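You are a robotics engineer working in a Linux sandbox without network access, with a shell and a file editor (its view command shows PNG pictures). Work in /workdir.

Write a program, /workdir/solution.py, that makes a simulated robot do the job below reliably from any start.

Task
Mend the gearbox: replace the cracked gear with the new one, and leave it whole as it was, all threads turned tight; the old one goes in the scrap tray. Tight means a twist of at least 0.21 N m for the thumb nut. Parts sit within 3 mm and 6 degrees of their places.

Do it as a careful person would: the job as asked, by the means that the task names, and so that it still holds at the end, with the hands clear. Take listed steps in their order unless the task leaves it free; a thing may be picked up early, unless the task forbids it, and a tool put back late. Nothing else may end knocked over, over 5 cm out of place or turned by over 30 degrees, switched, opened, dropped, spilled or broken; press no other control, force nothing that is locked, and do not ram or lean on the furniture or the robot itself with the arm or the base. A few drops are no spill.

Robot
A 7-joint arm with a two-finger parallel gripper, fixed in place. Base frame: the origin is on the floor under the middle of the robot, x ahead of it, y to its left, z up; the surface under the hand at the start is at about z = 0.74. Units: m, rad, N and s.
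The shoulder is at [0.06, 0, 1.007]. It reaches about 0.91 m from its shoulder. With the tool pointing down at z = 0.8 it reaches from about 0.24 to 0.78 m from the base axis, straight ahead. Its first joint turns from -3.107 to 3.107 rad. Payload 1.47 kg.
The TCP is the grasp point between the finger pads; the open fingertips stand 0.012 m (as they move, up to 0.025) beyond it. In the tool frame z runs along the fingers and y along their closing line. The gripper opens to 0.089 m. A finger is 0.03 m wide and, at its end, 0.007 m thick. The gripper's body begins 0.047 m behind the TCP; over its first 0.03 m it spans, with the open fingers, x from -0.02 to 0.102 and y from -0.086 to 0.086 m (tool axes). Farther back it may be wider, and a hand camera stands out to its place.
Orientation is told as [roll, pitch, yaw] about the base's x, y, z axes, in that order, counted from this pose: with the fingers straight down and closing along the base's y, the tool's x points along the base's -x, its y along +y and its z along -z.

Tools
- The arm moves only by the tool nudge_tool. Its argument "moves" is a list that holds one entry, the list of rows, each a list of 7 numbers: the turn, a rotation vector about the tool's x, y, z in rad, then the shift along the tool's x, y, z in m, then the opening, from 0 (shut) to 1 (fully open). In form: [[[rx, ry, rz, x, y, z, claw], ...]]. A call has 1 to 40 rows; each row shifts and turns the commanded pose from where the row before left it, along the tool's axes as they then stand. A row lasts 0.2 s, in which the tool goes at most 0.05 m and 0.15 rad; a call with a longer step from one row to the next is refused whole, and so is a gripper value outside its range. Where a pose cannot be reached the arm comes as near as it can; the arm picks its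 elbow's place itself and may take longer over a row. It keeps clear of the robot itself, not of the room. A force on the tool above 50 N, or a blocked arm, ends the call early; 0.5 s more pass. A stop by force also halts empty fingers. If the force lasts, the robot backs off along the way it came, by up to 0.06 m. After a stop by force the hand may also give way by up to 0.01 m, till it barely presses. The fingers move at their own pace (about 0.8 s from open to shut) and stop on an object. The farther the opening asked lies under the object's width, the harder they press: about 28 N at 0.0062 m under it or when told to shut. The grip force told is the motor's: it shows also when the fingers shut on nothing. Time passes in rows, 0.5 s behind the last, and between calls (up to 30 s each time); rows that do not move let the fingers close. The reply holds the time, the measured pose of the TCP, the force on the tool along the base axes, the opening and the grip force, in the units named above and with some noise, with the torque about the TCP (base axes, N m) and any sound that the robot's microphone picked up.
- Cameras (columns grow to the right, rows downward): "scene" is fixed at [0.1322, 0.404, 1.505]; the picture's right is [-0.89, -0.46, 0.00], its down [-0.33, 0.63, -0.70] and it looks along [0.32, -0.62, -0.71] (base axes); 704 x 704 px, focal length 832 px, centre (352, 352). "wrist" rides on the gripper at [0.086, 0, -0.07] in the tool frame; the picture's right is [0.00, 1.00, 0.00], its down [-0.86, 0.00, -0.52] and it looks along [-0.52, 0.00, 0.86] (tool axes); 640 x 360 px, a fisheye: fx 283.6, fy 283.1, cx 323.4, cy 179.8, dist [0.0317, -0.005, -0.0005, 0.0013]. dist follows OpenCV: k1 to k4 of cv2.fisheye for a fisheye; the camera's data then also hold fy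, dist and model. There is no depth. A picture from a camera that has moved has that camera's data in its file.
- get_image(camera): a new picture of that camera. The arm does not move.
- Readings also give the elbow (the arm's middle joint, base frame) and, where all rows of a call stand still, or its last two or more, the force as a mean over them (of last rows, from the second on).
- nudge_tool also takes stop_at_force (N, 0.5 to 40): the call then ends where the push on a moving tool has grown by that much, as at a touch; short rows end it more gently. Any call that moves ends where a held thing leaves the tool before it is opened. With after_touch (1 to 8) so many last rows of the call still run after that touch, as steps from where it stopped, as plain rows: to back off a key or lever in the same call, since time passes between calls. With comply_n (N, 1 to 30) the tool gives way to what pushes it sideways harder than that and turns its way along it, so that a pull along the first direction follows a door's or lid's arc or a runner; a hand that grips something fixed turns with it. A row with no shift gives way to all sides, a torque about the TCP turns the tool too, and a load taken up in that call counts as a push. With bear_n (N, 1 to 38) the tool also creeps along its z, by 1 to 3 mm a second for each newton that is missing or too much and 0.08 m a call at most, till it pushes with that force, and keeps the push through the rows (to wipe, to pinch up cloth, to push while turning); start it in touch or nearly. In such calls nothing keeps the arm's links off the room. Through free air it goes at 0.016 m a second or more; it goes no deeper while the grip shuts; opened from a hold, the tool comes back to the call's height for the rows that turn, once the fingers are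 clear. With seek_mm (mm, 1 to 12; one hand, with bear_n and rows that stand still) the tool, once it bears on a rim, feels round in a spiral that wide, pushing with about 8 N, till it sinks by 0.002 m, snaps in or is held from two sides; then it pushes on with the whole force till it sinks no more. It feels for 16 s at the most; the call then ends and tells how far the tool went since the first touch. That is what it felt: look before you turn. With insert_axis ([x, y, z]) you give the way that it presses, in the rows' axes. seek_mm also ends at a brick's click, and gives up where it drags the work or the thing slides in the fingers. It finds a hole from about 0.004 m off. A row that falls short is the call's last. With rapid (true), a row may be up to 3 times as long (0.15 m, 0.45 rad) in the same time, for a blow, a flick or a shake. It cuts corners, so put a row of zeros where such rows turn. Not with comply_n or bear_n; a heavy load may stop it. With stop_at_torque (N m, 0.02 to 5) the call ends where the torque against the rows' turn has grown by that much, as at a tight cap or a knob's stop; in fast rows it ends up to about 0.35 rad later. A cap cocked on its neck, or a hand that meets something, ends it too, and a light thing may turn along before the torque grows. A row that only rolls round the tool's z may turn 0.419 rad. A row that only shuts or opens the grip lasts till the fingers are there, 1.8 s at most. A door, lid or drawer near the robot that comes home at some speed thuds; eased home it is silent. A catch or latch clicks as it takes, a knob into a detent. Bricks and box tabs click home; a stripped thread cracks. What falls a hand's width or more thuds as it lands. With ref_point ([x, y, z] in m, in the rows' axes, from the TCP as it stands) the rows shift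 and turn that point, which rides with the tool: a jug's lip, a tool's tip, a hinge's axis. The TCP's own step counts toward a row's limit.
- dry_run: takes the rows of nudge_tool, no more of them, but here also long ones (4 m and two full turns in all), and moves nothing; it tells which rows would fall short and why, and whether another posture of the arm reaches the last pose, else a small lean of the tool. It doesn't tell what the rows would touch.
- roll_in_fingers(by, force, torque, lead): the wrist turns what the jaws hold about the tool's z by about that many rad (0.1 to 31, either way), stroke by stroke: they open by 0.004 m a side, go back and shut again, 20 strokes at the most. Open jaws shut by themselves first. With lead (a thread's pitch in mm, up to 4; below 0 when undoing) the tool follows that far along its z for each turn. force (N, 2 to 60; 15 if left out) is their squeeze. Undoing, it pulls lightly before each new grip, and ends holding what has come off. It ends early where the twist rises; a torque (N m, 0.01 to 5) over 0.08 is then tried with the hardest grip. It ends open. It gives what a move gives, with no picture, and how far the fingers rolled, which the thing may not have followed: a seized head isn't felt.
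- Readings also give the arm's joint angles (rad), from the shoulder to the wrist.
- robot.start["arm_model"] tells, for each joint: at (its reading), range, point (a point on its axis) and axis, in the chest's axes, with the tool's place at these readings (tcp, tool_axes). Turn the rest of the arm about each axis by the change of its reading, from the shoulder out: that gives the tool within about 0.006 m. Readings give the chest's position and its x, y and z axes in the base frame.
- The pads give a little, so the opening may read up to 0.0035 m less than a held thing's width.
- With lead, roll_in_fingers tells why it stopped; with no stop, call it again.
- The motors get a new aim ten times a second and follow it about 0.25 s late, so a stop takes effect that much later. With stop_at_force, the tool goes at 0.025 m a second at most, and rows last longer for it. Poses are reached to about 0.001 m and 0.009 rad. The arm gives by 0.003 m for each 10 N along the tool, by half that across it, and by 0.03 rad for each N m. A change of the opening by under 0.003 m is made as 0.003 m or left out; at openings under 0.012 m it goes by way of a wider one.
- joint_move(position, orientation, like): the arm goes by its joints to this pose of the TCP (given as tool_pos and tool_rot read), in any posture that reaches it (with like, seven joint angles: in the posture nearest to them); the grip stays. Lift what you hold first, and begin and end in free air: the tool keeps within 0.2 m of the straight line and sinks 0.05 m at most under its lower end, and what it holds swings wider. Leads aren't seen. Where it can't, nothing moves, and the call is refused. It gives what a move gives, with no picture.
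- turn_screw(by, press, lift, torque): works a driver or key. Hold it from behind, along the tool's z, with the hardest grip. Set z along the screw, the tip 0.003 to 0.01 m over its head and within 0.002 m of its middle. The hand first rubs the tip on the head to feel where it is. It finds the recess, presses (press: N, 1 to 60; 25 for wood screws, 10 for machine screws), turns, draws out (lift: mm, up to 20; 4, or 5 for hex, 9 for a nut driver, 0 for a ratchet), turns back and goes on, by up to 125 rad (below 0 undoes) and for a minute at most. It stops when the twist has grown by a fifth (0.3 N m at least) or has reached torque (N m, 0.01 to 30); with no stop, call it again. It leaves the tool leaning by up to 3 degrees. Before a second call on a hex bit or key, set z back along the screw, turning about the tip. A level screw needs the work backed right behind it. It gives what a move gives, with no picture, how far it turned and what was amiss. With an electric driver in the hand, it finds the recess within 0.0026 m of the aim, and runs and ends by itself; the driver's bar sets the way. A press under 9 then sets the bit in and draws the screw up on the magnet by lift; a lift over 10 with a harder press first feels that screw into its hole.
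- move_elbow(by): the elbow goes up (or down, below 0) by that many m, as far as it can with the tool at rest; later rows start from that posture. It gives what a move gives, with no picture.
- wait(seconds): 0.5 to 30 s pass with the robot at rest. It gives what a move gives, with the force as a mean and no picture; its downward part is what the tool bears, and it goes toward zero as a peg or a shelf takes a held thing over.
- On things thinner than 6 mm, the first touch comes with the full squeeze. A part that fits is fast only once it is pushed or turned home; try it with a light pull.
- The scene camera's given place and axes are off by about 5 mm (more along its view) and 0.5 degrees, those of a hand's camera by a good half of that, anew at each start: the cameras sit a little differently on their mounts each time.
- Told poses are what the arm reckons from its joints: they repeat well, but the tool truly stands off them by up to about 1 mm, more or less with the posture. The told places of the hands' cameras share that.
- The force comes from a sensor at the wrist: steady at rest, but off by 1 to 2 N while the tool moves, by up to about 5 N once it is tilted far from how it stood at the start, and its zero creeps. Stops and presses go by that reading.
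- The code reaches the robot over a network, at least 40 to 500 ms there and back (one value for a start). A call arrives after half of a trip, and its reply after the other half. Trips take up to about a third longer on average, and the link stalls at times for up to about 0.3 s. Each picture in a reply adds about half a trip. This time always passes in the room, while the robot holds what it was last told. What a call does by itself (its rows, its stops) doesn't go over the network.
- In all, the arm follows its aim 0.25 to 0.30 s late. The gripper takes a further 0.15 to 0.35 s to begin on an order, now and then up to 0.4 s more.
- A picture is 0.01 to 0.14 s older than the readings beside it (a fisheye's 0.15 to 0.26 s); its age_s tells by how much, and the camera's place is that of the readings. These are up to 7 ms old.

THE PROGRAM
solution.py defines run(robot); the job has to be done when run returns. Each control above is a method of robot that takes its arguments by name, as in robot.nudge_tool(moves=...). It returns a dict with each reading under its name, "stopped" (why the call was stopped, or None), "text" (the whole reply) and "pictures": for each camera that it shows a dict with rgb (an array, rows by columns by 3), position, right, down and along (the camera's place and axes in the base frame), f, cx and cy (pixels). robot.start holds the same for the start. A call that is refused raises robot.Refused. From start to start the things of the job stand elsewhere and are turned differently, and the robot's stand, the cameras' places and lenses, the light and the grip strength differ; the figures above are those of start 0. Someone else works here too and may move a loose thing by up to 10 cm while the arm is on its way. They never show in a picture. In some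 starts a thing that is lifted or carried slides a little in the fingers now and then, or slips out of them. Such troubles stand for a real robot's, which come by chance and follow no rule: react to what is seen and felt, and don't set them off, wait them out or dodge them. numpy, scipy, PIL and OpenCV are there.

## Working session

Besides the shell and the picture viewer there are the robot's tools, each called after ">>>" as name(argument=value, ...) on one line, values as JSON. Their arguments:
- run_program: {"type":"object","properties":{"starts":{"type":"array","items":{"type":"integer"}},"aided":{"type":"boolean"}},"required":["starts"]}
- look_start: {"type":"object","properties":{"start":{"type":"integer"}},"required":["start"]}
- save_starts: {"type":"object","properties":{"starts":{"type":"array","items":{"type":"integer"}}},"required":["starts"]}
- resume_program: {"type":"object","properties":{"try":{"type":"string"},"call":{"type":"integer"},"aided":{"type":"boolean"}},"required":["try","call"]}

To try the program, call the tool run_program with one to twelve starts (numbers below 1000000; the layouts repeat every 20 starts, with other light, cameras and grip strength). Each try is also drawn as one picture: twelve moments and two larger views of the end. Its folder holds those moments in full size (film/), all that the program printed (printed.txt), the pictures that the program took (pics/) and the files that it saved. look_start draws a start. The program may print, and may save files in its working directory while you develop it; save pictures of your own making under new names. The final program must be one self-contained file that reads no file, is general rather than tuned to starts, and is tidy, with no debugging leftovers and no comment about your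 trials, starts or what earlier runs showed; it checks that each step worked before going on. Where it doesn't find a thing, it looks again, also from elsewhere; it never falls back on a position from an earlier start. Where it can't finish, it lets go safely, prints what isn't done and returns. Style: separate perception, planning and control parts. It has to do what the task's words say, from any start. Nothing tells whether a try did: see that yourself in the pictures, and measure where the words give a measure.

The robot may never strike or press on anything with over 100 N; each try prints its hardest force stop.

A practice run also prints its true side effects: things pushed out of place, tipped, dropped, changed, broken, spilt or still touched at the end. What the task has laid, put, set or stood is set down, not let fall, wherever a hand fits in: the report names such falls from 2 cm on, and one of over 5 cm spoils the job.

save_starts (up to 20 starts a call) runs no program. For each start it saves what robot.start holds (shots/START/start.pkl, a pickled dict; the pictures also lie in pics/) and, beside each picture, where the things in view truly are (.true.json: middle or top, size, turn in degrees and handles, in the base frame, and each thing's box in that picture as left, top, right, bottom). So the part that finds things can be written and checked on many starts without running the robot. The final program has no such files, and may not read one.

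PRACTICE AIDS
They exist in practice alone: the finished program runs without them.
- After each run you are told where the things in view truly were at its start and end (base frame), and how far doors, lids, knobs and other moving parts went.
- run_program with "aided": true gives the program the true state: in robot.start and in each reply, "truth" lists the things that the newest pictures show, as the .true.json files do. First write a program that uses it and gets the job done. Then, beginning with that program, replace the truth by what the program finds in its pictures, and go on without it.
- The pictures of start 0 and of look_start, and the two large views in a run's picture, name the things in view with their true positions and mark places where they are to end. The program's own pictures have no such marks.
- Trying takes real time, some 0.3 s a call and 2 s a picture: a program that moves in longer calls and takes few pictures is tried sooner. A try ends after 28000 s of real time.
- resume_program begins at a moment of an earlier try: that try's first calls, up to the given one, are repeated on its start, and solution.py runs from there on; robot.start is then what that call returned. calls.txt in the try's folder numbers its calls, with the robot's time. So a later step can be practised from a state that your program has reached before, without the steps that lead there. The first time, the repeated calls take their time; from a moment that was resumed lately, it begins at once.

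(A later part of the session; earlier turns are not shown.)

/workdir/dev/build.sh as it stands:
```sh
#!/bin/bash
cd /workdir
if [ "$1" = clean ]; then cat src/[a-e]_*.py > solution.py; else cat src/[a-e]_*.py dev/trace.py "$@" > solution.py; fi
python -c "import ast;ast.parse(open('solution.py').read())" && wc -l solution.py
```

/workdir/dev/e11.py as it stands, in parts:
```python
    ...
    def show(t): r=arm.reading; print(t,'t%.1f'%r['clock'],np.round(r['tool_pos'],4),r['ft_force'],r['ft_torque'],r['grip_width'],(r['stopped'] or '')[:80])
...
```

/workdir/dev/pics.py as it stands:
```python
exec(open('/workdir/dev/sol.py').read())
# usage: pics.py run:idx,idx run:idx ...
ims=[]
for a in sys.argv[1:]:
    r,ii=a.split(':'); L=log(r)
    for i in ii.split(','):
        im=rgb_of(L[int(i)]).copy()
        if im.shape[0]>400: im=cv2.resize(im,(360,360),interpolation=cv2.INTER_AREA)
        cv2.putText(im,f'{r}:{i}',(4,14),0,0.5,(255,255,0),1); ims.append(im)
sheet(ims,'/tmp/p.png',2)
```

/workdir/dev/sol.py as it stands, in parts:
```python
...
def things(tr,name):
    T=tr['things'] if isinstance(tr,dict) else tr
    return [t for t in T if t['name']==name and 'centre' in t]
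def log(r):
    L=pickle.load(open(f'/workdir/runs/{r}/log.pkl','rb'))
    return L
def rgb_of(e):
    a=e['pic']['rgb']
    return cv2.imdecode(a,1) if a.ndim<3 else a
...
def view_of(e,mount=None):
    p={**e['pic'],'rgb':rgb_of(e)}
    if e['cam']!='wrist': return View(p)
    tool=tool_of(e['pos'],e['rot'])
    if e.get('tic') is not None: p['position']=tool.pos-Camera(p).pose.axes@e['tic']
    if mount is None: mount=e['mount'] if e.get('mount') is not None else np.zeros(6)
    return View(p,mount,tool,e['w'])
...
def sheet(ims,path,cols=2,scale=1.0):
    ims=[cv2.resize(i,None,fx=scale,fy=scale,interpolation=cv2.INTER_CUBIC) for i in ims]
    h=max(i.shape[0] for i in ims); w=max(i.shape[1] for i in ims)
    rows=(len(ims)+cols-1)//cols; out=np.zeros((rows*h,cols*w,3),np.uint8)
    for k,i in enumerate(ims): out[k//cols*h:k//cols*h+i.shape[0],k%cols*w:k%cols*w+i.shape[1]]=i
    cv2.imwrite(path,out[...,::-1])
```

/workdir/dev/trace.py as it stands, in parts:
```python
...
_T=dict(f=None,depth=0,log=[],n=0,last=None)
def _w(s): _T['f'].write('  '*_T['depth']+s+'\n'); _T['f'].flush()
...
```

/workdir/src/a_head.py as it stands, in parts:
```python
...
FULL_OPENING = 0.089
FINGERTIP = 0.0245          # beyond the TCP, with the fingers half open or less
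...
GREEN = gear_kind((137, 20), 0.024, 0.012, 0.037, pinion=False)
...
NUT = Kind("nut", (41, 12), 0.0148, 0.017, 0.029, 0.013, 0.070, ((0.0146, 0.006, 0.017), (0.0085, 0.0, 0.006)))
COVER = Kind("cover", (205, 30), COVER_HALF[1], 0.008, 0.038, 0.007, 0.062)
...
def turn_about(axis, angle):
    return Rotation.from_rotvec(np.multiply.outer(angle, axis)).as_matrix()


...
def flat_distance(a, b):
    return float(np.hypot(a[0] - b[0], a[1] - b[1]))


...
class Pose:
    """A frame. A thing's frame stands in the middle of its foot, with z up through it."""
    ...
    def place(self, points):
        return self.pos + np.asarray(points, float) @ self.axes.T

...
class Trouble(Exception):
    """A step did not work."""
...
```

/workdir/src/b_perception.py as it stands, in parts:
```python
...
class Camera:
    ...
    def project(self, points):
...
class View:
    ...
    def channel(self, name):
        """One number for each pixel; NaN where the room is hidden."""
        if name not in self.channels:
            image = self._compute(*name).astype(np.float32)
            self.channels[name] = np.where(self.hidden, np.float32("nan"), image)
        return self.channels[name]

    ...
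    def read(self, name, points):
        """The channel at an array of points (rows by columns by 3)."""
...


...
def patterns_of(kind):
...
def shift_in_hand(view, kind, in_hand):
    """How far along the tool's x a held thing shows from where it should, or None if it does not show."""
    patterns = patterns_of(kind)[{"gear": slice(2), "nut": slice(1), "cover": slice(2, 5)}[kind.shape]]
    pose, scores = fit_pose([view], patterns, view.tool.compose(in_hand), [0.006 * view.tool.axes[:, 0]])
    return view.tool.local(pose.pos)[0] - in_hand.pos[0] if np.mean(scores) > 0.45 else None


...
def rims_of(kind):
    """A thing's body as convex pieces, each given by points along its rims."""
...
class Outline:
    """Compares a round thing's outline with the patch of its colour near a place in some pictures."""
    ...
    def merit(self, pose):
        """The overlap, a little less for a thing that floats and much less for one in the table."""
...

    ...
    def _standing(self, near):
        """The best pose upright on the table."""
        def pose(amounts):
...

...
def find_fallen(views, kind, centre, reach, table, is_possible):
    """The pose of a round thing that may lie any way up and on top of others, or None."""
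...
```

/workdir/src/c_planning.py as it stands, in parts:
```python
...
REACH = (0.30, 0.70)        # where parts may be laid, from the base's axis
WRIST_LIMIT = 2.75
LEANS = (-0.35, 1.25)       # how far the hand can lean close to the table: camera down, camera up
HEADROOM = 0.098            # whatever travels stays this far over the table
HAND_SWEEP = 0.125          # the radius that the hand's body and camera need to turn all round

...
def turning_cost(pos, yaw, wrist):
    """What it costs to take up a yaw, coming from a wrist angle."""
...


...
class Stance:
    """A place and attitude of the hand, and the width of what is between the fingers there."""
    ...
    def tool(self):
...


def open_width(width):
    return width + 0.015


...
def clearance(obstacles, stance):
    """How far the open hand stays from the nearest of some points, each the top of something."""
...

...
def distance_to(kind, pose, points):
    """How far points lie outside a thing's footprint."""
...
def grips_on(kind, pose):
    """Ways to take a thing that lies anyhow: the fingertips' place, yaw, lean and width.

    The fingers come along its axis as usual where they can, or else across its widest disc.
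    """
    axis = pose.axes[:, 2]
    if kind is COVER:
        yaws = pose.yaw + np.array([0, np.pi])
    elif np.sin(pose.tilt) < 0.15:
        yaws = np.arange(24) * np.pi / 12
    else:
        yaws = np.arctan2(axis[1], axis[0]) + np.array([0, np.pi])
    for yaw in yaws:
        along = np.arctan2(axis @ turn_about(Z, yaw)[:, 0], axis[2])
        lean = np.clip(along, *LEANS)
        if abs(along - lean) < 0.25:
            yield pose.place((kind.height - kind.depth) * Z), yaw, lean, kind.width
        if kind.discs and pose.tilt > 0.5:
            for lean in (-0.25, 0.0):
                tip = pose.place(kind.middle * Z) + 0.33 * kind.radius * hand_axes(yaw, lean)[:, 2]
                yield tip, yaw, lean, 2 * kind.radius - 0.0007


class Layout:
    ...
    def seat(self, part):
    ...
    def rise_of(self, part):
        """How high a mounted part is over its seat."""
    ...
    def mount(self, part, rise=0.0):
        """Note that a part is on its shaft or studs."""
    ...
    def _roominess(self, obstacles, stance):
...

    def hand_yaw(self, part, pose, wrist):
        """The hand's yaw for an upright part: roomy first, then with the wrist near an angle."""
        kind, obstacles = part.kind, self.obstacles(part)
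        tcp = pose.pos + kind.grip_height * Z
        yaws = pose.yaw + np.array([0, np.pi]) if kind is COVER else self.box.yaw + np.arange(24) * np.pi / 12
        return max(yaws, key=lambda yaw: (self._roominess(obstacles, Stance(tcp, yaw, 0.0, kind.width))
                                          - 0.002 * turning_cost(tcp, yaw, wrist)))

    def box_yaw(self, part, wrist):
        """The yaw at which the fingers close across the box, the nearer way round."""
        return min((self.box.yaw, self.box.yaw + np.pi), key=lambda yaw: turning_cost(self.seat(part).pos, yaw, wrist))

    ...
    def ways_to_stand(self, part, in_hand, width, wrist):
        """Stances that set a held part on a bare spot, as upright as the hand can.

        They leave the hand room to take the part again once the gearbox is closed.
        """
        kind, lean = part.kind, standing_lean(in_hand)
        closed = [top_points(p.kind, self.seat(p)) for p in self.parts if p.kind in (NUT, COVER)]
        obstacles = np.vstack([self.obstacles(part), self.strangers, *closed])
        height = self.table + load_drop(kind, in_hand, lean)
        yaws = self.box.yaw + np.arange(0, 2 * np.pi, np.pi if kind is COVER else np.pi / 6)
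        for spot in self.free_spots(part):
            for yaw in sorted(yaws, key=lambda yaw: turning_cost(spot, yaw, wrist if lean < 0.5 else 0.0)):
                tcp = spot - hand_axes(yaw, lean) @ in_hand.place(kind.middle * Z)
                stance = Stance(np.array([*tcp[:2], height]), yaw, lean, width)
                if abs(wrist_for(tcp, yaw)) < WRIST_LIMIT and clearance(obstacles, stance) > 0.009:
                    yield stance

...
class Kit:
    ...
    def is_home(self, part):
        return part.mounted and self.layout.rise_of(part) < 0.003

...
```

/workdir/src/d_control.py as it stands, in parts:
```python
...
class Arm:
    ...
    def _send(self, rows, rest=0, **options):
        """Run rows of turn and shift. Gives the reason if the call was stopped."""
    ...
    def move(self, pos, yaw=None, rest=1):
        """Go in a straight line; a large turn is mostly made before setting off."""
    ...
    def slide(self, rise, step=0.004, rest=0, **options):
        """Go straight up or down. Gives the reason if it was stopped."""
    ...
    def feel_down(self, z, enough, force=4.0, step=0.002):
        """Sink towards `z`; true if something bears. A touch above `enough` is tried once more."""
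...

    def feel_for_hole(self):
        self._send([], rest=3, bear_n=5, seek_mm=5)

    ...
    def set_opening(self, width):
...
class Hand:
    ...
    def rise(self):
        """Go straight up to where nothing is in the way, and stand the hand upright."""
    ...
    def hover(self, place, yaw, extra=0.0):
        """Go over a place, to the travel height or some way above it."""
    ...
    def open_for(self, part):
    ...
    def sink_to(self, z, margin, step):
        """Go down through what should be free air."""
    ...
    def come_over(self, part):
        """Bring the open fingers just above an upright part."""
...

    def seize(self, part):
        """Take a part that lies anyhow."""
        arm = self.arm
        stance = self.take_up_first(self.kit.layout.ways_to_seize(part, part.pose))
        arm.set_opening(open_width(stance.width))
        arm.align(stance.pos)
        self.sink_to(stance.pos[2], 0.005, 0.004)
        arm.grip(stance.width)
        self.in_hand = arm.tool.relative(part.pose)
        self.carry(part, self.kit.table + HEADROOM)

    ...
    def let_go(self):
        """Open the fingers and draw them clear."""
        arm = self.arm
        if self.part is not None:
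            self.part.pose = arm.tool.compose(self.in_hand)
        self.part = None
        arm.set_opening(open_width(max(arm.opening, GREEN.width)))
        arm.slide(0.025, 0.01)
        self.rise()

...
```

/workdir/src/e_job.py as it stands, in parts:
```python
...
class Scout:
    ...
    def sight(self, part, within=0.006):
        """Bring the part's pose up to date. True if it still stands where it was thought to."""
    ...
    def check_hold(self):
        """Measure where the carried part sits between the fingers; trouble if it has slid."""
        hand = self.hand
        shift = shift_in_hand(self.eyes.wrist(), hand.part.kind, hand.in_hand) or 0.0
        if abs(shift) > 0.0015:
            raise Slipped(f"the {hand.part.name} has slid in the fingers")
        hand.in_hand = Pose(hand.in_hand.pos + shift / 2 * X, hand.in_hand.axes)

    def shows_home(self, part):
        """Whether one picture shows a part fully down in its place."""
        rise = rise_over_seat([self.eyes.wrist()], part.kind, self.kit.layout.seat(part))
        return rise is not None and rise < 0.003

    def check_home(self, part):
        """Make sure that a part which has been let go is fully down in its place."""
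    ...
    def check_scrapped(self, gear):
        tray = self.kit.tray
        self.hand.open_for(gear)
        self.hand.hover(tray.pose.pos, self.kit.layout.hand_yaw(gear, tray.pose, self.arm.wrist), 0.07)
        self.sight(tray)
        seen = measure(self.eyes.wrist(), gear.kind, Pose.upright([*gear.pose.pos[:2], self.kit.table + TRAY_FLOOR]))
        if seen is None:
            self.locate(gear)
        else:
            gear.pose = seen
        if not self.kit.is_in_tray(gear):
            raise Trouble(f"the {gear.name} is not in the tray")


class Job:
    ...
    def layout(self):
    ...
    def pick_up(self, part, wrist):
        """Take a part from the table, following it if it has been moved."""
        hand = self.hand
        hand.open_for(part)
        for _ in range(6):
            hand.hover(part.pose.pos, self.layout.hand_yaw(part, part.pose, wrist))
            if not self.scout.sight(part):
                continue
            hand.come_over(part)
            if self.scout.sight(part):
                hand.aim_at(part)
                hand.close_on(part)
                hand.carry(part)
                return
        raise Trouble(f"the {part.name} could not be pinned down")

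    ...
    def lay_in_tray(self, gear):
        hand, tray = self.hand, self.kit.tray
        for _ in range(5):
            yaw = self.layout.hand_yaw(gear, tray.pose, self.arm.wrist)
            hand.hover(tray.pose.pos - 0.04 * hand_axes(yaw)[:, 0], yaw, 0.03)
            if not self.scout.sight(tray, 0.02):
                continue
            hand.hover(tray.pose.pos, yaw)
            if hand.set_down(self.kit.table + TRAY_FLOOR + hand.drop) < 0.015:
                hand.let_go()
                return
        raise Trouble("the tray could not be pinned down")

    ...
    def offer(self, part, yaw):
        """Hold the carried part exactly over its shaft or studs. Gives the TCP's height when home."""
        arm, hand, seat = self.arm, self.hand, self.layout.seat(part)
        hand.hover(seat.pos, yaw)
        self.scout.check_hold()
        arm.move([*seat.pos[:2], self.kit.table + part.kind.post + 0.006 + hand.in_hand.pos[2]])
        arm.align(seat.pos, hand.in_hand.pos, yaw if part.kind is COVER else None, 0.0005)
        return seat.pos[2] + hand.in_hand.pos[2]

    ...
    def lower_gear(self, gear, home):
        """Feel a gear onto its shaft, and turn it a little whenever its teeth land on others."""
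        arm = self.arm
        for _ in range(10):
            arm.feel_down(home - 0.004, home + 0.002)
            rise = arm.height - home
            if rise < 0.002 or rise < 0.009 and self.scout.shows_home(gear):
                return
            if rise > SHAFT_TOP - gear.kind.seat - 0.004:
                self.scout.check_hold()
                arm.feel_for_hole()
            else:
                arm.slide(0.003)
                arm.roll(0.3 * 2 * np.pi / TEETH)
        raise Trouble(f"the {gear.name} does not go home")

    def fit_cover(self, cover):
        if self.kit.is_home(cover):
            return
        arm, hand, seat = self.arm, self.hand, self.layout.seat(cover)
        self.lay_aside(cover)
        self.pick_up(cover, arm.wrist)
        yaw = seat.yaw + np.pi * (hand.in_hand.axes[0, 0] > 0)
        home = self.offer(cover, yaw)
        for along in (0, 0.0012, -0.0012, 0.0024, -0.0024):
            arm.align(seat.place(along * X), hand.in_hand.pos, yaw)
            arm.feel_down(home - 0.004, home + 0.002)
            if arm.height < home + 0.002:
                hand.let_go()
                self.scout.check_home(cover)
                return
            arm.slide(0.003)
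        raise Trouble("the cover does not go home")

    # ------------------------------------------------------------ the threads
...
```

```bash
cd /workdir; python - <<'EOF'
p='src/c_planning.py'; s=open(p).read()
a=s.index('    def hand_yaw'); b=s.index('    def box_yaw')
s=s[:a]+'''    def _roomiest(self, part, stances, wrist):
        """The best of some stances: roomy first, then with the wrist near an angle."""
        obstacles = self.obstacles(part)
        return max(stances, key=lambda s: self._roominess(obstacles, s) - 0.002 * turning_cost(s.pos, s.yaw, wrist))

    def grip_stance(self, part, pose, wrist):
        """How the hand best holds a part that stands upright in a pose."""
        kind = part.kind
        yaws = pose.yaw + np.array([0, np.pi]) if kind is COVER else self.box.yaw + ALL_ROUND
        return self._roomiest(part, [Stance(pose.place(kind.grip_height * Z), yaw, 0.0, kind.width) for yaw in yaws], wrist)

    def press_stance(self, part, wrist):
        """How the shut fingers best press on the top of an upright part."""
        tcp = part.pose.place((part.kind.height + FINGERTIP) * Z)
        return self._roomiest(part, [Stance(tcp, yaw, 0.0, 0.0) for yaw in self.box.yaw + ALL_ROUND], wrist)

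    def way_out(self, part, stance):
        """A shift along the table that frees a flat part which leaves the hand no room, or None."""
        obstacles = np.vstack([self.obstacles(part), self.strangers])
        if part.kind.shape == "gear" or clearance(obstacles, stance) > 0.002:
            return None

        def gap(shift):
            return np.mean([distance_to(part.kind, part.pose, obstacles - share * shift).min() for share in (0.3, 1.0)])
        best = max(0.03 * turn_about(np.eye(3)[2], ALL_ROUND)[:, :, 0], key=gap)
        return best if gap(best) > gap(0 * best) + 0.004 else None

'''.replace("np.eye(3)[2]","Z")+s[b:]
s=s.replace("HAND_SWEEP = 0.125 ","ALL_ROUND = np.arange(24) * np.pi / 12\nHAND_SWEEP = 0.125 ")
s=s.replace("        yaws = np.arange(24) * np.pi / 12\n","        yaws = ALL_ROUND\n")
s=s.replace("        yaws = self.box.yaw + np.arange(0, 2 * np.pi, np.pi if kind is COVER else np.pi / 6)\n","        yaws = self.box.yaw + ALL_ROUND[::12 if kind is COVER else 2]\n")
s=s.replace("return part.mounted and self.layout.rise_of(part) < 0.003","return part.mounted and self.layout.rise_of(part) < HOME_SLACK[part.kind.shape]")
s=s.replace("WRIST_LIMIT = 2.75\n","WRIST_LIMIT = 2.75\nHOME_SLACK = {\"gear\": 0.004, \"nut\": 0.003, \"cover\": 0.0045}     # as pictures tell it\n")
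open(p,'w').write(s)

p='src/d_control.py'; s=open(p).read()
s=s.replace('''    def feel_for_hole(self):''','''    def wipe(self, shift):
        """Go along the table, bearing down lightly."""
        count = int(np.linalg.norm(shift) / 0.003) + 1
        self._send([[0, 0, 0, *(self.tool.axes.T @ shift / count)]] * count, bear_n=5)

    def feel_for_hole(self):''')
s=s.replace('''    def seize(self, part):''','''    def drag(self, part, shift):
        """Press the shut fingers on a part, and draw it along the table."""
        arm = self.arm
        stance = self.kit.layout.press_stance(part, arm.wrist)
        self.hover(stance.pos, stance.yaw)
        arm.set_opening(0.0)
        self.sink_to(stance.pos[2] + 0.008, 0.003, 0.005)
        arm.feel_down(stance.pos[2] - 0.004, stance.pos[2] + 0.002)
        arm.wipe(shift)
        part.pose = Pose(part.pose.pos + shift, part.pose.axes)
        self.rise()

    def seize(self, part):''')
s=s.replace('''        arm.set_opening(open_width(max(arm.opening, GREEN.width)))
''','''        if arm.claw == 0:
            arm.set_opening(open_width(arm.opening))
''')
open(p,'w').write(s)

p='src/e_job.py'; s=open(p).read()
s=s.replace('''        hand.open_for(part)
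        for _ in range(6):
            hand.hover(part.pose.pos, self.layout.hand_yaw(part, part.pose, wrist))
            if not self.scout.sight(part):
                continue
            hand.come_over(part)
''','''        for _ in range(8):
            stance = self.layout.grip_stance(part, part.pose, wrist)
            hand.open_for(part)
            hand.hover(stance.pos, stance.yaw)
            if not self.scout.sight(part):
                continue
            shift = self.layout.way_out(part, stance)
            if shift is not None:
                hand.drag(part, shift)
                continue
            hand.come_over(part)
''')
s=s.replace('"""Take a part from the table, following it if it has been moved."""','"""Take a part from the table; follow it if it has been moved, and free it if it is hemmed in."""')
s=s.replace("self.kit.layout.hand_yaw(gear, tray.pose, self.arm.wrist), 0.07)","self.kit.layout.grip_stance(gear, tray.pose, self.arm.wrist).yaw, 0.07)")
s=s.replace("yaw = self.layout.hand_yaw(gear, tray.pose, self.arm.wrist)","yaw = self.layout.grip_stance(gear, tray.pose, self.arm.wrist).yaw")
s=s.replace("return rise is not None and rise < 0.003","return rise is not None and rise < HOME_SLACK[part.kind.shape]")
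s=s.replace('''        self.scout.check_hold()
        arm.move([*seat.pos[:2], self.kit.table + part.kind.post''','''        if part.kind is not COVER:
            self.scout.check_hold()
        arm.move([*seat.pos[:2], self.kit.table + part.kind.post''')
s=s.replace('''            if arm.height < home + 0.002:
                hand.let_go()
                self.scout.check_home(cover)
                return
            arm.slide(0.003)
        raise Trouble("the cover does not go home")
''','''            rise = arm.height - home
            if rise < 0.009:
                break
            arm.slide(0.003)
        else:
            raise Trouble("the cover does not go over the studs")
        hand.let_go()
        self.layout.mount(cover)
        if rise > 0.002:
            self.scout.check_home(cover)
''')
s=s.replace("if abs(shift) > 0.0015:","if abs(shift) > 0.002:")
s=s.replace("        hand.in_hand = Pose(hand.in_hand.pos + shift / 2 * X, hand.in_hand.axes)\n","")
open(p,'w').write(s)

p='src/b_perception.py'; s=open(p).read()
s=s.replace('''    """How far along the tool's x a held thing shows from where it should, or None if it does not show."""
    patterns = patterns_of(kind)[{"gear": slice(2), "nut": slice(1), "cover": slice(2, 5)}[kind.shape]]
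''','''    """How far along the tool's x a held gear or nut shows from its place, or None if it does not show."""
    patterns = patterns_of(kind)[:1 if kind is NUT else 2]
''')
open(p,'w').write(s)
EOF
cat > dev/inject.py <<'EOF'


# ---- development fault injector: opens the fingers in mid-carry to exercise the recovery
import os as _os
_rng=np.random.default_rng(SEED+int(_os.getcwd().rsplit('start',1)[-1].split('/')[0]) if 'start' in _os.getcwd() else SEED)
_I=dict(n=0,seeded=False)
def _inject(f,name,k):
    job=_T.get('job')
    if not _I['seeded'] and job is not None:
        global _rng; _rng=np.random.default_rng([SEED,int(abs(job.scout.eyes.tcp_in_camera).sum()*1e7)]); _I['seeded']=True
    if name=='nudge_tool' and job is not None and job.hand.part is not None and job.arm.held_width is not None and not job.hand.part.astray \
            and job.hand.part.kind.shape in SHAPES and _I['n']<MOST and 'bear_n' not in k and 'stop_at_force' not in k and len(k['moves'][0])>3 and _rng.random()<RATE:
        rows=k['moves'][0]; i=int(_rng.integers(0,max(len(rows)-2,1))); _I['n']+=1
        w=min((job.arm.opening+0.02)/FULL_OPENING,1)
        _w('INJECT %s at row %d of %d'%(job.hand.part.name,i,len(rows))); print('inject',job.hand.part.name)
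        r=f(moves=[[row if j<i else [*row[:6],w] for j,row in enumerate(rows)]])
        r=dict(f(moves=[[[0,0,0,0,0,0,w]]*3])); r['stopped']='the held thing left the tool (injected)'
        return r
    return f(**k)
_T['inject']=_inject
EOF
echo "SEED=1; SHAPES=('nut','gear'); MOST=5; RATE=0.3" > dev/par.py; dev/build.sh dev/par.py dev/inject.py
```

```text
1916 solution.py
```

>>> run_program(starts=[0,3,4,5,7,8], aided=true)

```text
start 0: the program ran to its end; ended at 1860 s after 1031 calls; force stops 0; side effects: none; picture: runs/017_start0/film.png
truly, at the start (base frame, m): new gear middle [0.445, -0.3, 0.762], turned -83.0 degrees; blue gear middle [0.478, -0.16, 0.784], turned -90.0 degrees; green gear middle [0.478, -0.202, 0.789], turned -90.0 degrees; acrylic cover middle [0.478, -0.16, 0.806], turned -90.0 degrees; thumb nut middle [0.478, -0.068, 0.818], turned -90.0 degrees; thumb nut middle [0.478, -0.252, 0.818], turned -90.0 degrees; cracked gear middle [0.478, -0.118, 0.779], turned -90.0 degrees; scrap tray top [0.528, 0.1, 0.744], turned -90.0 degrees; gearbox leaflet middle [0.726, -0.135, 0.873], turned -88.0 degrees; scrap tray middle [0.528, 0.1, 0.755], turned -90.0 degrees
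truly, at the end (base frame, m): new gear middle [0.445, -0.3, 0.762], turned -83.0 degrees; blue gear middle [0.478, -0.16, 0.784], turned -90.0 degrees; green gear middle [0.478, -0.202, 0.789], turned -90.0 degrees; acrylic cover middle [0.478, -0.16, 0.806], turned -90.0 degrees; thumb nut middle [0.478, -0.068, 0.818], turned -90.0 degrees; thumb nut middle [0.401, -0.397, 0.749], turned 118.0 degrees; cracked gear middle [0.478, -0.118, 0.779], turned -90.0 degrees; scrap tray top [0.528, 0.1, 0.744], turned -90.0 degrees; gearbox leaflet middle [0.726, -0.135, 0.873], turned -88.0 degrees
inject nut at the green gear
Trouble at 'take off the nut at the green gear': it slipped out of the fingers
Trouble at 'take off the nut at the green gear': the nut at the green gear cannot be set upright
Trouble at 'take off the nut at the green gear': the nut at the green gear cannot be set upright
Trouble at 'take off the nut at the green gear': the nut at the green gear cannot be set upright
Trouble at 'take off the nut at the green gear': the nut at the green gear cannot be set upright
Trouble at 'take off the nut at the green gear': the nut at the green gear cannot be set upright
Not done: take off the nut at the green gear; take off the nut at the new gear; take off the cover; take off the green gear; take off the blue gear; put the cracked gear in the tray; fit the new gear; fit the blue gear; fit the green gear; fit the cover; screw on the nut at the green gear; screw on the nut at the new gear; see that the cracked gear is still in the tray
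clock 1859.7 calls 1030 pics 109

start 3: the program ran to its end; ended at 2140 s after 1229 calls; force stops 0; side effects: none; picture: runs/017_start3/film.png
truly, at the start (base frame, m): new gear middle [0.621, 0.149, 0.762], turned -47.0 degrees; blue gear middle [0.451, 0.296, 0.784], turned -45.0 degrees; green gear middle [0.481, 0.266, 0.789], turned -45.0 degrees; acrylic cover middle [0.451, 0.296, 0.806], turned -45.0 degrees; thumb nut middle [0.386, 0.361, 0.818], turned -45.0 degrees; thumb nut middle [0.516, 0.231, 0.818], turned -45.0 degrees; cracked gear middle [0.422, 0.325, 0.779], turned -45.0 degrees; scrap tray top [0.303, 0.515, 0.744], turned -45.0 degrees
truly, at the end (base frame, m): new gear middle [0.421, 0.325, 0.779], turned -37.0 degrees; blue gear middle [0.451, 0.296, 0.784], turned -46.0 degrees; green gear middle [0.481, 0.266, 0.789], turned -15.0 degrees; acrylic cover middle [0.452, 0.296, 0.806], turned -45.0 degrees; thumb nut middle [0.261, 0.357, 0.749], turned -10.0 degrees; thumb nut middle [0.421, 0.179, 0.749], turned 142.0 degrees; cracked gear middle [0.304, 0.514, 0.766], turned -14.0 degrees; scrap tray top [0.303, 0.515, 0.744], turned -45.0 degrees; scrap tray middle [0.303, 0.515, 0.755], turned -45.0 degrees
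inject green gear
Trouble at 'fit the green gear': it slipped out of the fingers
inject nut at the green gear
Trouble at 'screw on the nut at the green gear': it slipped out of the fingers
Trouble at 'screw on the nut at the green gear': the fingers shut to 0.000 m, not 0.029 m
Trouble at 'screw on the nut at the green gear': the nut at the green gear cannot be set upright
Trouble at 'screw on the nut at the green gear': the nut at the green gear cannot be set upright
Trouble at 'screw on the nut at the green gear': the nut at the green gear cannot be set upright
Trouble at 'screw on the nut at the green gear': the nut at the green gear cannot be set upright
Not done: screw on the nut at the green gear; screw on the nut at the new gear; see that the cracked gear is still in the tray
clock 2139.6 calls 1227 pics 135

start 4: the program ran to its end; ended at 1497 s after 851 calls; force stops 0; side effects: none; picture: runs/017_start4/film.png
truly, at the start (base frame, m): new gear middle [0.314, 0.303, 0.762], turned -79.0 degrees; blue gear middle [0.451, 0.366, 0.784], turned -45.0 degrees; green gear middle [0.481, 0.337, 0.789], turned -45.0 degrees; acrylic cover middle [0.451, 0.366, 0.806], turned -45.0 degrees; thumb nut middle [0.386, 0.431, 0.818], turned -45.0 degrees; thumb nut middle [0.516, 0.301, 0.818], turned -45.0 degrees; cracked gear middle [0.422, 0.396, 0.779], turned -45.0 degrees; scrap tray top [0.303, 0.586, 0.744], turned -45.0 degrees
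truly, at the end (base frame, m): new gear middle [0.314, 0.303, 0.762], turned -79.0 degrees; blue gear middle [0.451, 0.366, 0.784], turned -45.0 degrees; green gear middle [0.481, 0.337, 0.789], turned -45.0 degrees; acrylic cover middle [0.451, 0.366, 0.806], turned -45.0 degrees; thumb nut middle [0.386, 0.431, 0.818], turned -45.0 degrees; thumb nut middle [0.545, 0.195, 0.749], turned -38.0 degrees; cracked gear middle [0.422, 0.396, 0.779], turned -45.0 degrees; scrap tray top [0.303, 0.586, 0.744], turned -45.0 degrees; gearbox leaflet middle [0.719, 0.464, 0.873], turned -52.0 degrees
inject nut at the green gear
Trouble at 'take off the nut at the green gear': it slipped out of the fingers
Trouble at 'take off the nut at the green gear': the nut at the green gear cannot be set upright
Trouble at 'take off the nut at the green gear': the nut at the green gear cannot be set upright
Trouble at 'take off the nut at the green gear': the nut at the green gear cannot be set upright
Trouble at 'take off the nut at the green gear': the nut at the green gear cannot be set upright
Trouble at 'take off the nut at the green gear': the arm did not get to [0.532 0.191 1.053]: out of reach
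Not done: take off the nut at the green gear; take off the nut at the new gear; take off the cover; take off the green gear; take off the blue gear; put the cracked gear in the tray; fit the new gear; fit the blue gear; fit the green gear; fit the cover; screw on the nut at the green gear; screw on the nut at the new gear; see that the cracked gear is still in the tray
clock 1496.8 calls 850 pics 94

start 5: the program ran to its end; ended at 884 s after 485 calls; force stops 0; side effects: none; picture: runs/017_start5/film.png
truly, at the start (base frame, m): new gear middle [0.517, 0.076, 0.762], turned -108.0 degrees; blue gear middle [0.522, 0.225, 0.784], turned -45.0 degrees; green gear middle [0.551, 0.195, 0.789], turned -45.0 degrees; acrylic cover middle [0.522, 0.225, 0.806], turned -45.0 degrees; thumb nut middle [0.457, 0.29, 0.818], turned -45.0 degrees; thumb nut middle [0.587, 0.16, 0.818], turned -45.0 degrees; cracked gear middle [0.492, 0.254, 0.779], turned -45.0 degrees; scrap tray top [0.412, 0.359, 0.744], turned 32.0 degrees; scrap tray middle [0.412, 0.359, 0.755], turned 32.0 degrees
truly, at the end (base frame, m): new gear middle [0.492, 0.254, 0.779], turned -49.0 degrees; blue gear middle [0.522, 0.225, 0.784], turned 20.0 degrees; green gear middle [0.552, 0.195, 0.789], turned -46.0 degrees; acrylic cover middle [0.522, 0.225, 0.806], turned -45.0 degrees; thumb nut middle [0.457, 0.29, 0.818], turned -20.0 degrees; thumb nut middle [0.587, 0.16, 0.818], turned -26.0 degrees; cracked gear middle [0.42, 0.341, 0.766], turned -36.0 degrees; scrap tray top [0.41, 0.361, 0.744], turned 31.0 degrees; scrap tray middle [0.41, 0.361, 0.755], turned 31.0 degrees; gearbox leaflet middle [0.769, 0.375, 0.873], turned -27.0 degrees
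inject blue gear
Trouble at 'take off the blue gear': it slipped out of the fingers
inject cracked gear
Trouble at 'put the cracked gear in the tray': it slipped out of the fingers
inject blue gear
Trouble at 'fit the blue gear': it slipped out of the fingers
inject blue gear
Trouble at 'fit the blue gear': it slipped out of the fingers
inject blue gear
Trouble at 'fit the blue gear': it slipped out of the fingers
The gearbox is mended.
clock 883.2 calls 480 pics 67

start 7: the program ran to its end; ended at 1777 s after 980 calls; force stops 0; side effects: none; picture: runs/017_start7/film.png
truly, at the start (base frame, m): new gear middle [0.514, -0.431, 0.762], turned -42.0 degrees; blue gear middle [0.478, -0.21, 0.784], turned -90.0 degrees; green gear middle [0.478, -0.252, 0.789], turned -90.0 degrees; acrylic cover middle [0.478, -0.21, 0.806], turned -90.0 degrees; thumb nut middle [0.478, -0.118, 0.818], turned -90.0 degrees; thumb nut middle [0.478, -0.302, 0.818], turned -90.0 degrees; cracked gear middle [0.478, -0.168, 0.779], turned -90.0 degrees; scrap tray top [0.528, 0.05, 0.744], turned -90.0 degrees; scrap tray middle [0.528, 0.05, 0.755], turned -90.0 degrees; gearbox leaflet middle [0.753, -0.142, 0.873], turned -88.0 degrees
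truly, at the end (base frame, m): new gear middle [0.478, -0.168, 0.779], turned -33.0 degrees; blue gear middle [0.478, -0.21, 0.784], turned -18.0 degrees; green gear middle [0.478, -0.252, 0.789], turned -80.0 degrees; acrylic cover middle [0.478, -0.211, 0.806], turned -90.0 degrees; thumb nut middle [0.478, -0.118, 0.818], turned -73.0 degrees; thumb nut middle [0.478, -0.302, 0.818], turned 11.0 degrees; cracked gear middle [0.53, 0.047, 0.766], turned -60.0 degrees; scrap tray top [0.528, 0.05, 0.744], turned -90.0 degrees; scrap tray middle [0.528, 0.05, 0.755], turned -90.0 degrees; gearbox leaflet middle [0.753, -0.142, 0.873], turned -88.0 degrees
inject blue gear
Trouble at 'fit the blue gear': it slipped out of the fingers
inject green gear
Trouble at 'fit the green gear': it slipped out of the fingers
inject green gear
Trouble at 'fit the green gear': it slipped out of the fingers
inject nut at the green gear
Trouble at 'screw on the nut at the green gear': it slipped out of the fingers
inject nut at the green gear
Trouble at 'screw on the nut at the green gear': it slipped out of the fingers
Trouble at 'screw on the nut at the green gear': the nut at the green gear cannot be set upright
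Trouble at 'screw on the nut at the green gear': the nut at the green gear cannot be set upright
The gearbox is mended.
clock 1776.0 calls 975 pics 125

start 8: the program ran to its end; ended at 2617 s after 1251 calls; force stops 0; side effects: none; picture: runs/017_start8/film.png
truly, at the start (base frame, m): new gear middle [0.69, 0.236, 0.762], turned 59.0 degrees; blue gear middle [0.416, 0.331, 0.784], turned -45.0 degrees; green gear middle [0.445, 0.301, 0.789], turned -45.0 degrees; acrylic cover middle [0.416, 0.331, 0.806], turned -45.0 degrees; thumb nut middle [0.351, 0.396, 0.818], turned -45.0 degrees; thumb nut middle [0.481, 0.266, 0.818], turned -45.0 degrees; cracked gear middle [0.386, 0.361, 0.779], turned -45.0 degrees; scrap tray top [0.267, 0.55, 0.744], turned -45.0 degrees; scrap tray middle [0.267, 0.55, 0.755], turned -45.0 degrees
truly, at the end (base frame, m): new gear middle [0.386, 0.361, 0.779], turned 89.0 degrees; blue gear middle [0.416, 0.331, 0.784], turned -14.0 degrees; green gear middle [0.445, 0.302, 0.789], turned -60.0 degrees; acrylic cover middle [0.416, 0.331, 0.806], turned -45.0 degrees; thumb nut middle [0.225, 0.391, 0.749], turned -20.0 degrees; thumb nut middle [0.5, 0.155, 0.749], turned -146.0 degrees; cracked gear middle [0.275, 0.54, 0.766], turned -30.0 degrees; scrap tray top [0.267, 0.55, 0.744], turned -45.0 degrees
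inject blue gear
Trouble at 'fit the blue gear': it slipped out of the fingers
inject green gear
Trouble at 'fit the green gear': it slipped out of the fingers
inject nut at the green gear
Trouble at 'screw on the nut at the green gear': it slipped out of the fingers
Trouble at 'screw on the nut at the green gear': the nut at the green gear cannot be set upright
Trouble at 'screw on the nut at the green gear': the nut at the green gear cannot be set upright
Trouble at 'screw on the nut at the green gear': the nut at the green gear cannot be set upright
Trouble at 'screw on the nut at the green gear': the nut at the green gear cannot be set upright
Trouble at 'screw on the nut at the green gear': the nut at the green gear cannot be set upright
Not done: screw on the nut at the green gear; screw on the nut at the new gear; see that the cracked gear is still in the tray
clock 2616.8 calls 1248 pics 140
```

```bash
cd /workdir; for s in 0 4; do grep -E "find_fallen|TRUE|< take_up|INJECT|< set_down" runs/017_start$s/trace.txt | sed 's/^ *//; s/find_fallen(.*) ->/FF/' | cut -c1-130 | head -24; done; python - <<'EOF'
exec(open('/workdir/dev/sol.py').read())
L=log('017_start0')
for i in range(10,30,3): print(i,[(t['centre'],t['tilt'],t['foot_top_z']) for t in things(L[i]['truth'],'thumb nut')])
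print(things(L[12]['truth'],'thumb nut'))
EOF
```

```text
INJECT nut at the green gear at row 0 of 7
. FF P([556.5, -287.6, 763.3] -1.882 t145.7)
. FF P([558.2, -285.5, 744.2] 1.257 t25.6)
< take_up_first S([561.7, -273.7, 769.9] y1.28 l0.45 w0.029)
< take_up_first S([557.5, -328.6, 768.0] y1.57 l0.00 w0.030)
< set_down 0.0060
. FF P([557.3, -326.5, 743.7] 1.253 t26.0)
< take_up_first S([563.4, -315.6, 769.8] y1.06 l0.45 w0.029)
< take_up_first S([557.9, -329.7, 768.1] y1.57 l-0.00 w0.030)
< set_down 0.0053
. FF P([555.8, -327.6, 743.6] 1.255 t26.8)
< take_up_first S([561.1, -315.9, 769.8] y1.14 l0.47 w0.029)
< take_up_first S([557.4, -330.5, 768.3] y1.57 l-0.00 w0.029)
< set_down 0.0051
. FF P([558.0, -330.1, 744.6] 1.255 t26.8)
< take_up_first S([563.4, -318.5, 770.0] y1.13 l0.47 w0.029)
< take_up_first S([558.3, -330.5, 767.3] y1.57 l-0.00 w0.030)
< set_down 0.0056
. FF P([565.4, -327.5, 763.1] -0.624 t141.7)
< take_up_first S([560.0, -322.9, 773.7] y2.44 l0.00 w0.029)
< take_up_first S([390.8, -389.5, 762.0] y2.62 l1.25 w0.030)
< set_down 0.0045
. FF P([432.3, -410.7, 762.7] -0.625 t146.6)
< take_up_first S([425.4, -402.0, 772.1] y5.38 l-0.25 w0.029)
INJECT nut at the green gear at row 1 of 7
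. FF P([569.0, 243.2, 759.8] 1.922 t161.8)
. FF P([571.7, 237.3, 760.3] -1.878 t158.2)
< take_up_first S([571.7, 236.7, 768.7] y1.50 l-0.25 w0.029)
< take_up_first S([533.6, 191.4, 762.1] y3.40 l1.25 w0.030)
< set_down 0.0048
. FF P([533.3, 194.1, 743.0] -1.261 t25.6)
< take_up_first S([534.1, 184.0, 769.6] y1.66 l-0.35 w0.029)
< take_up_first S([551.2, 199.1, 767.3] y8.11 l0.10 w0.029)
< set_down 0.0045
. FF P([560.8, 193.7, 763.0] 0.639 t142.8)
< take_up_first S([549.8, 189.4, 772.9] y0.37 l-0.25 w0.029)
< take_up_first S([534.1, 191.9, 762.1] y3.40 l1.25 w0.030)
< set_down 0.0049
. FF P([582.1, 204.9, 762.2] 0.633 t146.0)
. FF P([578.6, 199.2, 743.8] 2.506 t26.8)
< take_up_first S([571.5, 209.9, 769.9] y2.15 l0.47 w0.029)
< take_up_first S([550.7, 196.3, 768.9] y2.35 l0.00 w0.030)
< set_down 0.0049
. FF P([544.1, 207.1, 744.4] -1.260 t27.8)
< take_up_first S([544.9, 196.9, 771.0] y1.65 l-0.35 w0.029)
< take_up_first S([550.3, 200.8, 766.7] y8.11 l0.14 w0.030)
< set_down 0.0054
. FF P([554.1, 195.5, 743.9] -1.264 t24.8)
10 [([0.478, -0.068, 0.818], 0, [0.81, 0.827]), ([0.559, -0.282, 0.749], 0, [0.74, 0.757])]
13 [([0.478, -0.068, 0.818], 0, [0.81, 0.827]), ([0.559, -0.282, 0.749], 0, [0.74, 0.757])]
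16 [([0.478, -0.068, 0.818], 0, [0.81, 0.827]), ([0.559, -0.323, 0.749], 0, [0.74, 0.757])]
19 [([0.478, -0.068, 0.818], 0, [0.81, 0.827]), ([0.557, -0.324, 0.749], 0, [0.74, 0.757])]
22 [([0.478, -0.068, 0.818], 0, [0.81, 0.827]), ([0.559, -0.326, 0.749], 0, [0.74, 0.757])]
25 [([0.478, -0.068, 0.818], 0, [0.81, 0.827]), ([0.559, -0.323, 0.749], 0, [0.74, 0.757])]
28 [([0.478, -0.068, 0.818], 0, [0.81, 0.827]), ([0.428, -0.406, 0.749], 0, [0.74, 0.757])]
[{'name': 'thumb nut', 'centre': [0.478, -0.068, 0.818], 'size': [0.03, 0.029, 0.017], 'yaw': -90.0, 'tilt': 0, 'foot_top_z': [0.81, 0.827]}, {'name': 'thumb nut', 'centre': [0.559, -0.282, 0.749], 'size': [0.03, 0.029, 0.017], 'yaw': 169.0, 'tilt': 0, 'foot_top_z': [0.74, 0.757]}]
```

```bash
cd /workdir; cat > dev/show_fit.py <<'EOF'
exec(open('/workdir/dev/sol.py').read())
def crops(L,idx,kind,pose_list,centre,S=5,H=36):
    ims=[]
    for i in idx:
        v=view_of(L[i]); c=np.round(v.camera.project(centre)).astype(int)
        def crop(a): return cv2.resize(cv2.warpAffine(a,np.c_[np.eye(2),-(c-H)].astype(float),(2*H,2*H)),None,fx=S,fy=S,interpolation=cv2.INTER_NEAREST)
        a=crop(rgb_of(L[i])); p=v.channel(('patch',kind)); b=crop(np.dstack([np.where(np.isnan(p),100,p*255).astype(np.uint8)]*3))
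        for pose,col in zip(pose_list,[(0,255,0),(255,0,0)]):
            for piece in pose.place(rims_of(kind)):
                h=cv2.convexHull(np.round((v.camera.project(piece)-(c-H)+0.5)*S).astype(np.int32))
                cv2.polylines(b,[h],True,col,1)
        ims.append((a,b))
    return [x[0] for x in ims]+[x[1] for x in ims]
if __name__=='__main__':
    r,i=sys.argv[1],int(sys.argv[2]); L=log(r)
    t=min(things(L[i]['truth'],'thumb nut'),key=lambda t:flat_distance(t['centre'],L[i]['pos']))
    views=[view_of(L[j]) for j in range(i,i+3)]
    p=find_fallen(views,NUT,np.array(t['centre']),0.05,L[i]['table'],lambda p:True)
    o=Outline(views,NUT,np.array(t['centre']),L[i]['table']); st=o._standing(np.array(t['centre']))
    print(t,p.pos,np.degrees(p.tilt),o.merit(p),o.merit(st),st.pos)
    sheet(crops(L,range(i,i+3),NUT,[st,p],np.array(t['centre'])),'/tmp/p.png',3)
EOF
python - <<'EOF'
exec(open('/workdir/dev/sol.py').read())
L=log('017_start0')
print([(i,round(e['pos'][2],3),e['w']) for i,e in enumerate(L[8:20],8)])
EOF
python dev/show_fit.py 017_start0 13
```

```text
[(8, 0.877, 0.0888), (9, 0.877, 0.0888), (10, 0.903, 0.0888), (11, 0.903, 0.0888), (12, 0.903, 0.0888), (13, 0.902, 0.0888), (14, 0.902, 0.0888), (15, 0.903, 0.0888), (16, 0.903, 0.0888), (17, 0.902, 0.0888), (18, 0.903, 0.0888), (19, 0.903, 0.0888)]
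{'name': 'thumb nut', 'centre': [0.559, -0.282, 0.749], 'size': [0.03, 0.029, 0.017], 'yaw': 169.0, 'tilt': 0, 'foot_top_z': [0.74, 0.757]} [ 0.56 -0.29  0.74] 24.626158585923914 0.9535327816677276 0.9285489455461127 [ 0.56 -0.28  0.74]
```

View /tmp/p.png

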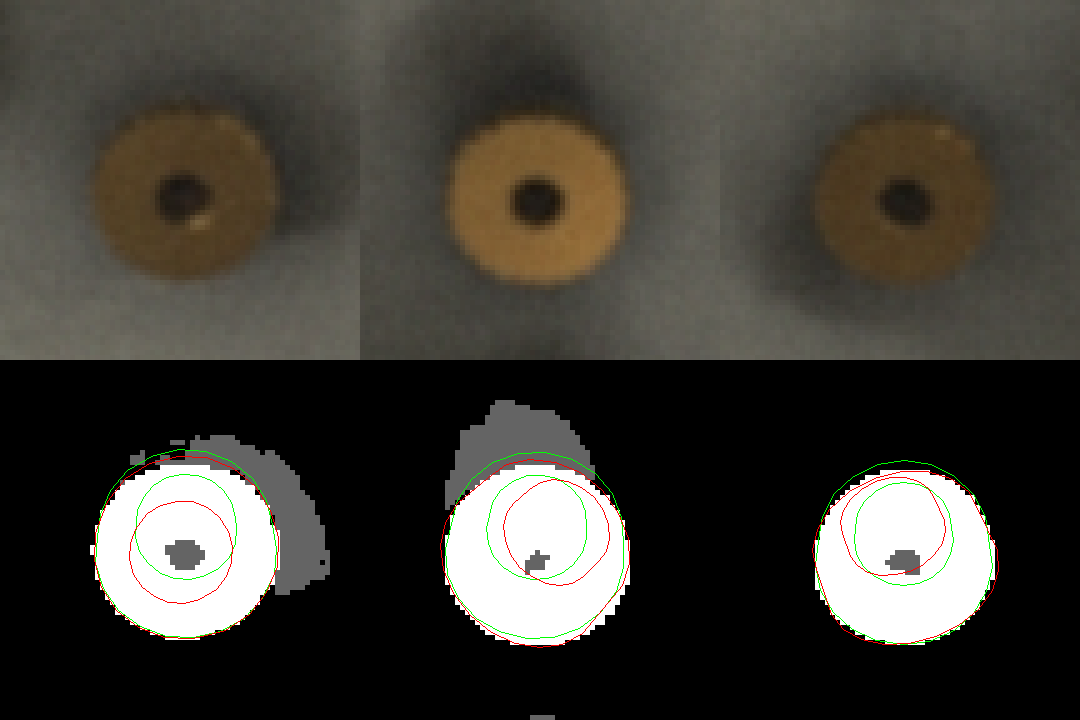

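```bash
cd /workdir; python - <<'EOF'
exec(open('/workdir/dev/sol.py').read())
L=log('012_start13')
for i in (36,39,42): print(things(L[i]['truth'],'thumb nut'))
import collections
for r in ('017_start0','017_start3','017_start4','017_start7','017_start8'):
    L=log(r); c=collections.Counter()
    for e in L:
        for t in things(e['truth'],'thumb nut'):
            if t['centre'][2]<0.8: c[(t['tilt'],tuple(t['foot_top_z']),t['centre'][2])]+=1
    print(r,dict(c))
EOF
python dev/pics.py 017_start0:13,14 012_start13:39,42
```

```text
[{'name': 'thumb nut', 'centre': [0.403, 0.04, 0.749], 'size': [0.03, 0.029, 0.017], 'yaw': -77.0, 'tilt': 0, 'foot_top_z': [0.74, 0.757]}, {'name': 'thumb nut', 'centre': [0.314, -0.315, 0.749], 'size': [0.03, 0.029, 0.017], 'yaw': 135.0, 'tilt': 0, 'foot_top_z': [0.74, 0.757]}]
[]
[]
017_start0 {(0, (0.74, 0.757), 0.749): 81, (90, (0.734, 0.775), 0.754): 9, (90, (0.736, 0.773), 0.754): 6, (90, (0.74, 0.769), 0.754): 3}
017_start3 {(0, (0.74, 0.757), 0.749): 225, (90, (0.734, 0.775), 0.754): 15, (90, (0.74, 0.769), 0.754): 6, (90, (0.736, 0.773), 0.754): 3}
017_start4 {(0, (0.74, 0.757), 0.749): 60, (90, (0.734, 0.775), 0.754): 15, (90, (0.736, 0.773), 0.754): 3}
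017_start7 {(0, (0.74, 0.757), 0.749): 208, (90, (0.736, 0.773), 0.754): 9}
017_start8 {(0, (0.74, 0.757), 0.749): 223, (90, (0.734, 0.775), 0.754): 21, (90, (0.736, 0.773), 0.754): 3}
```

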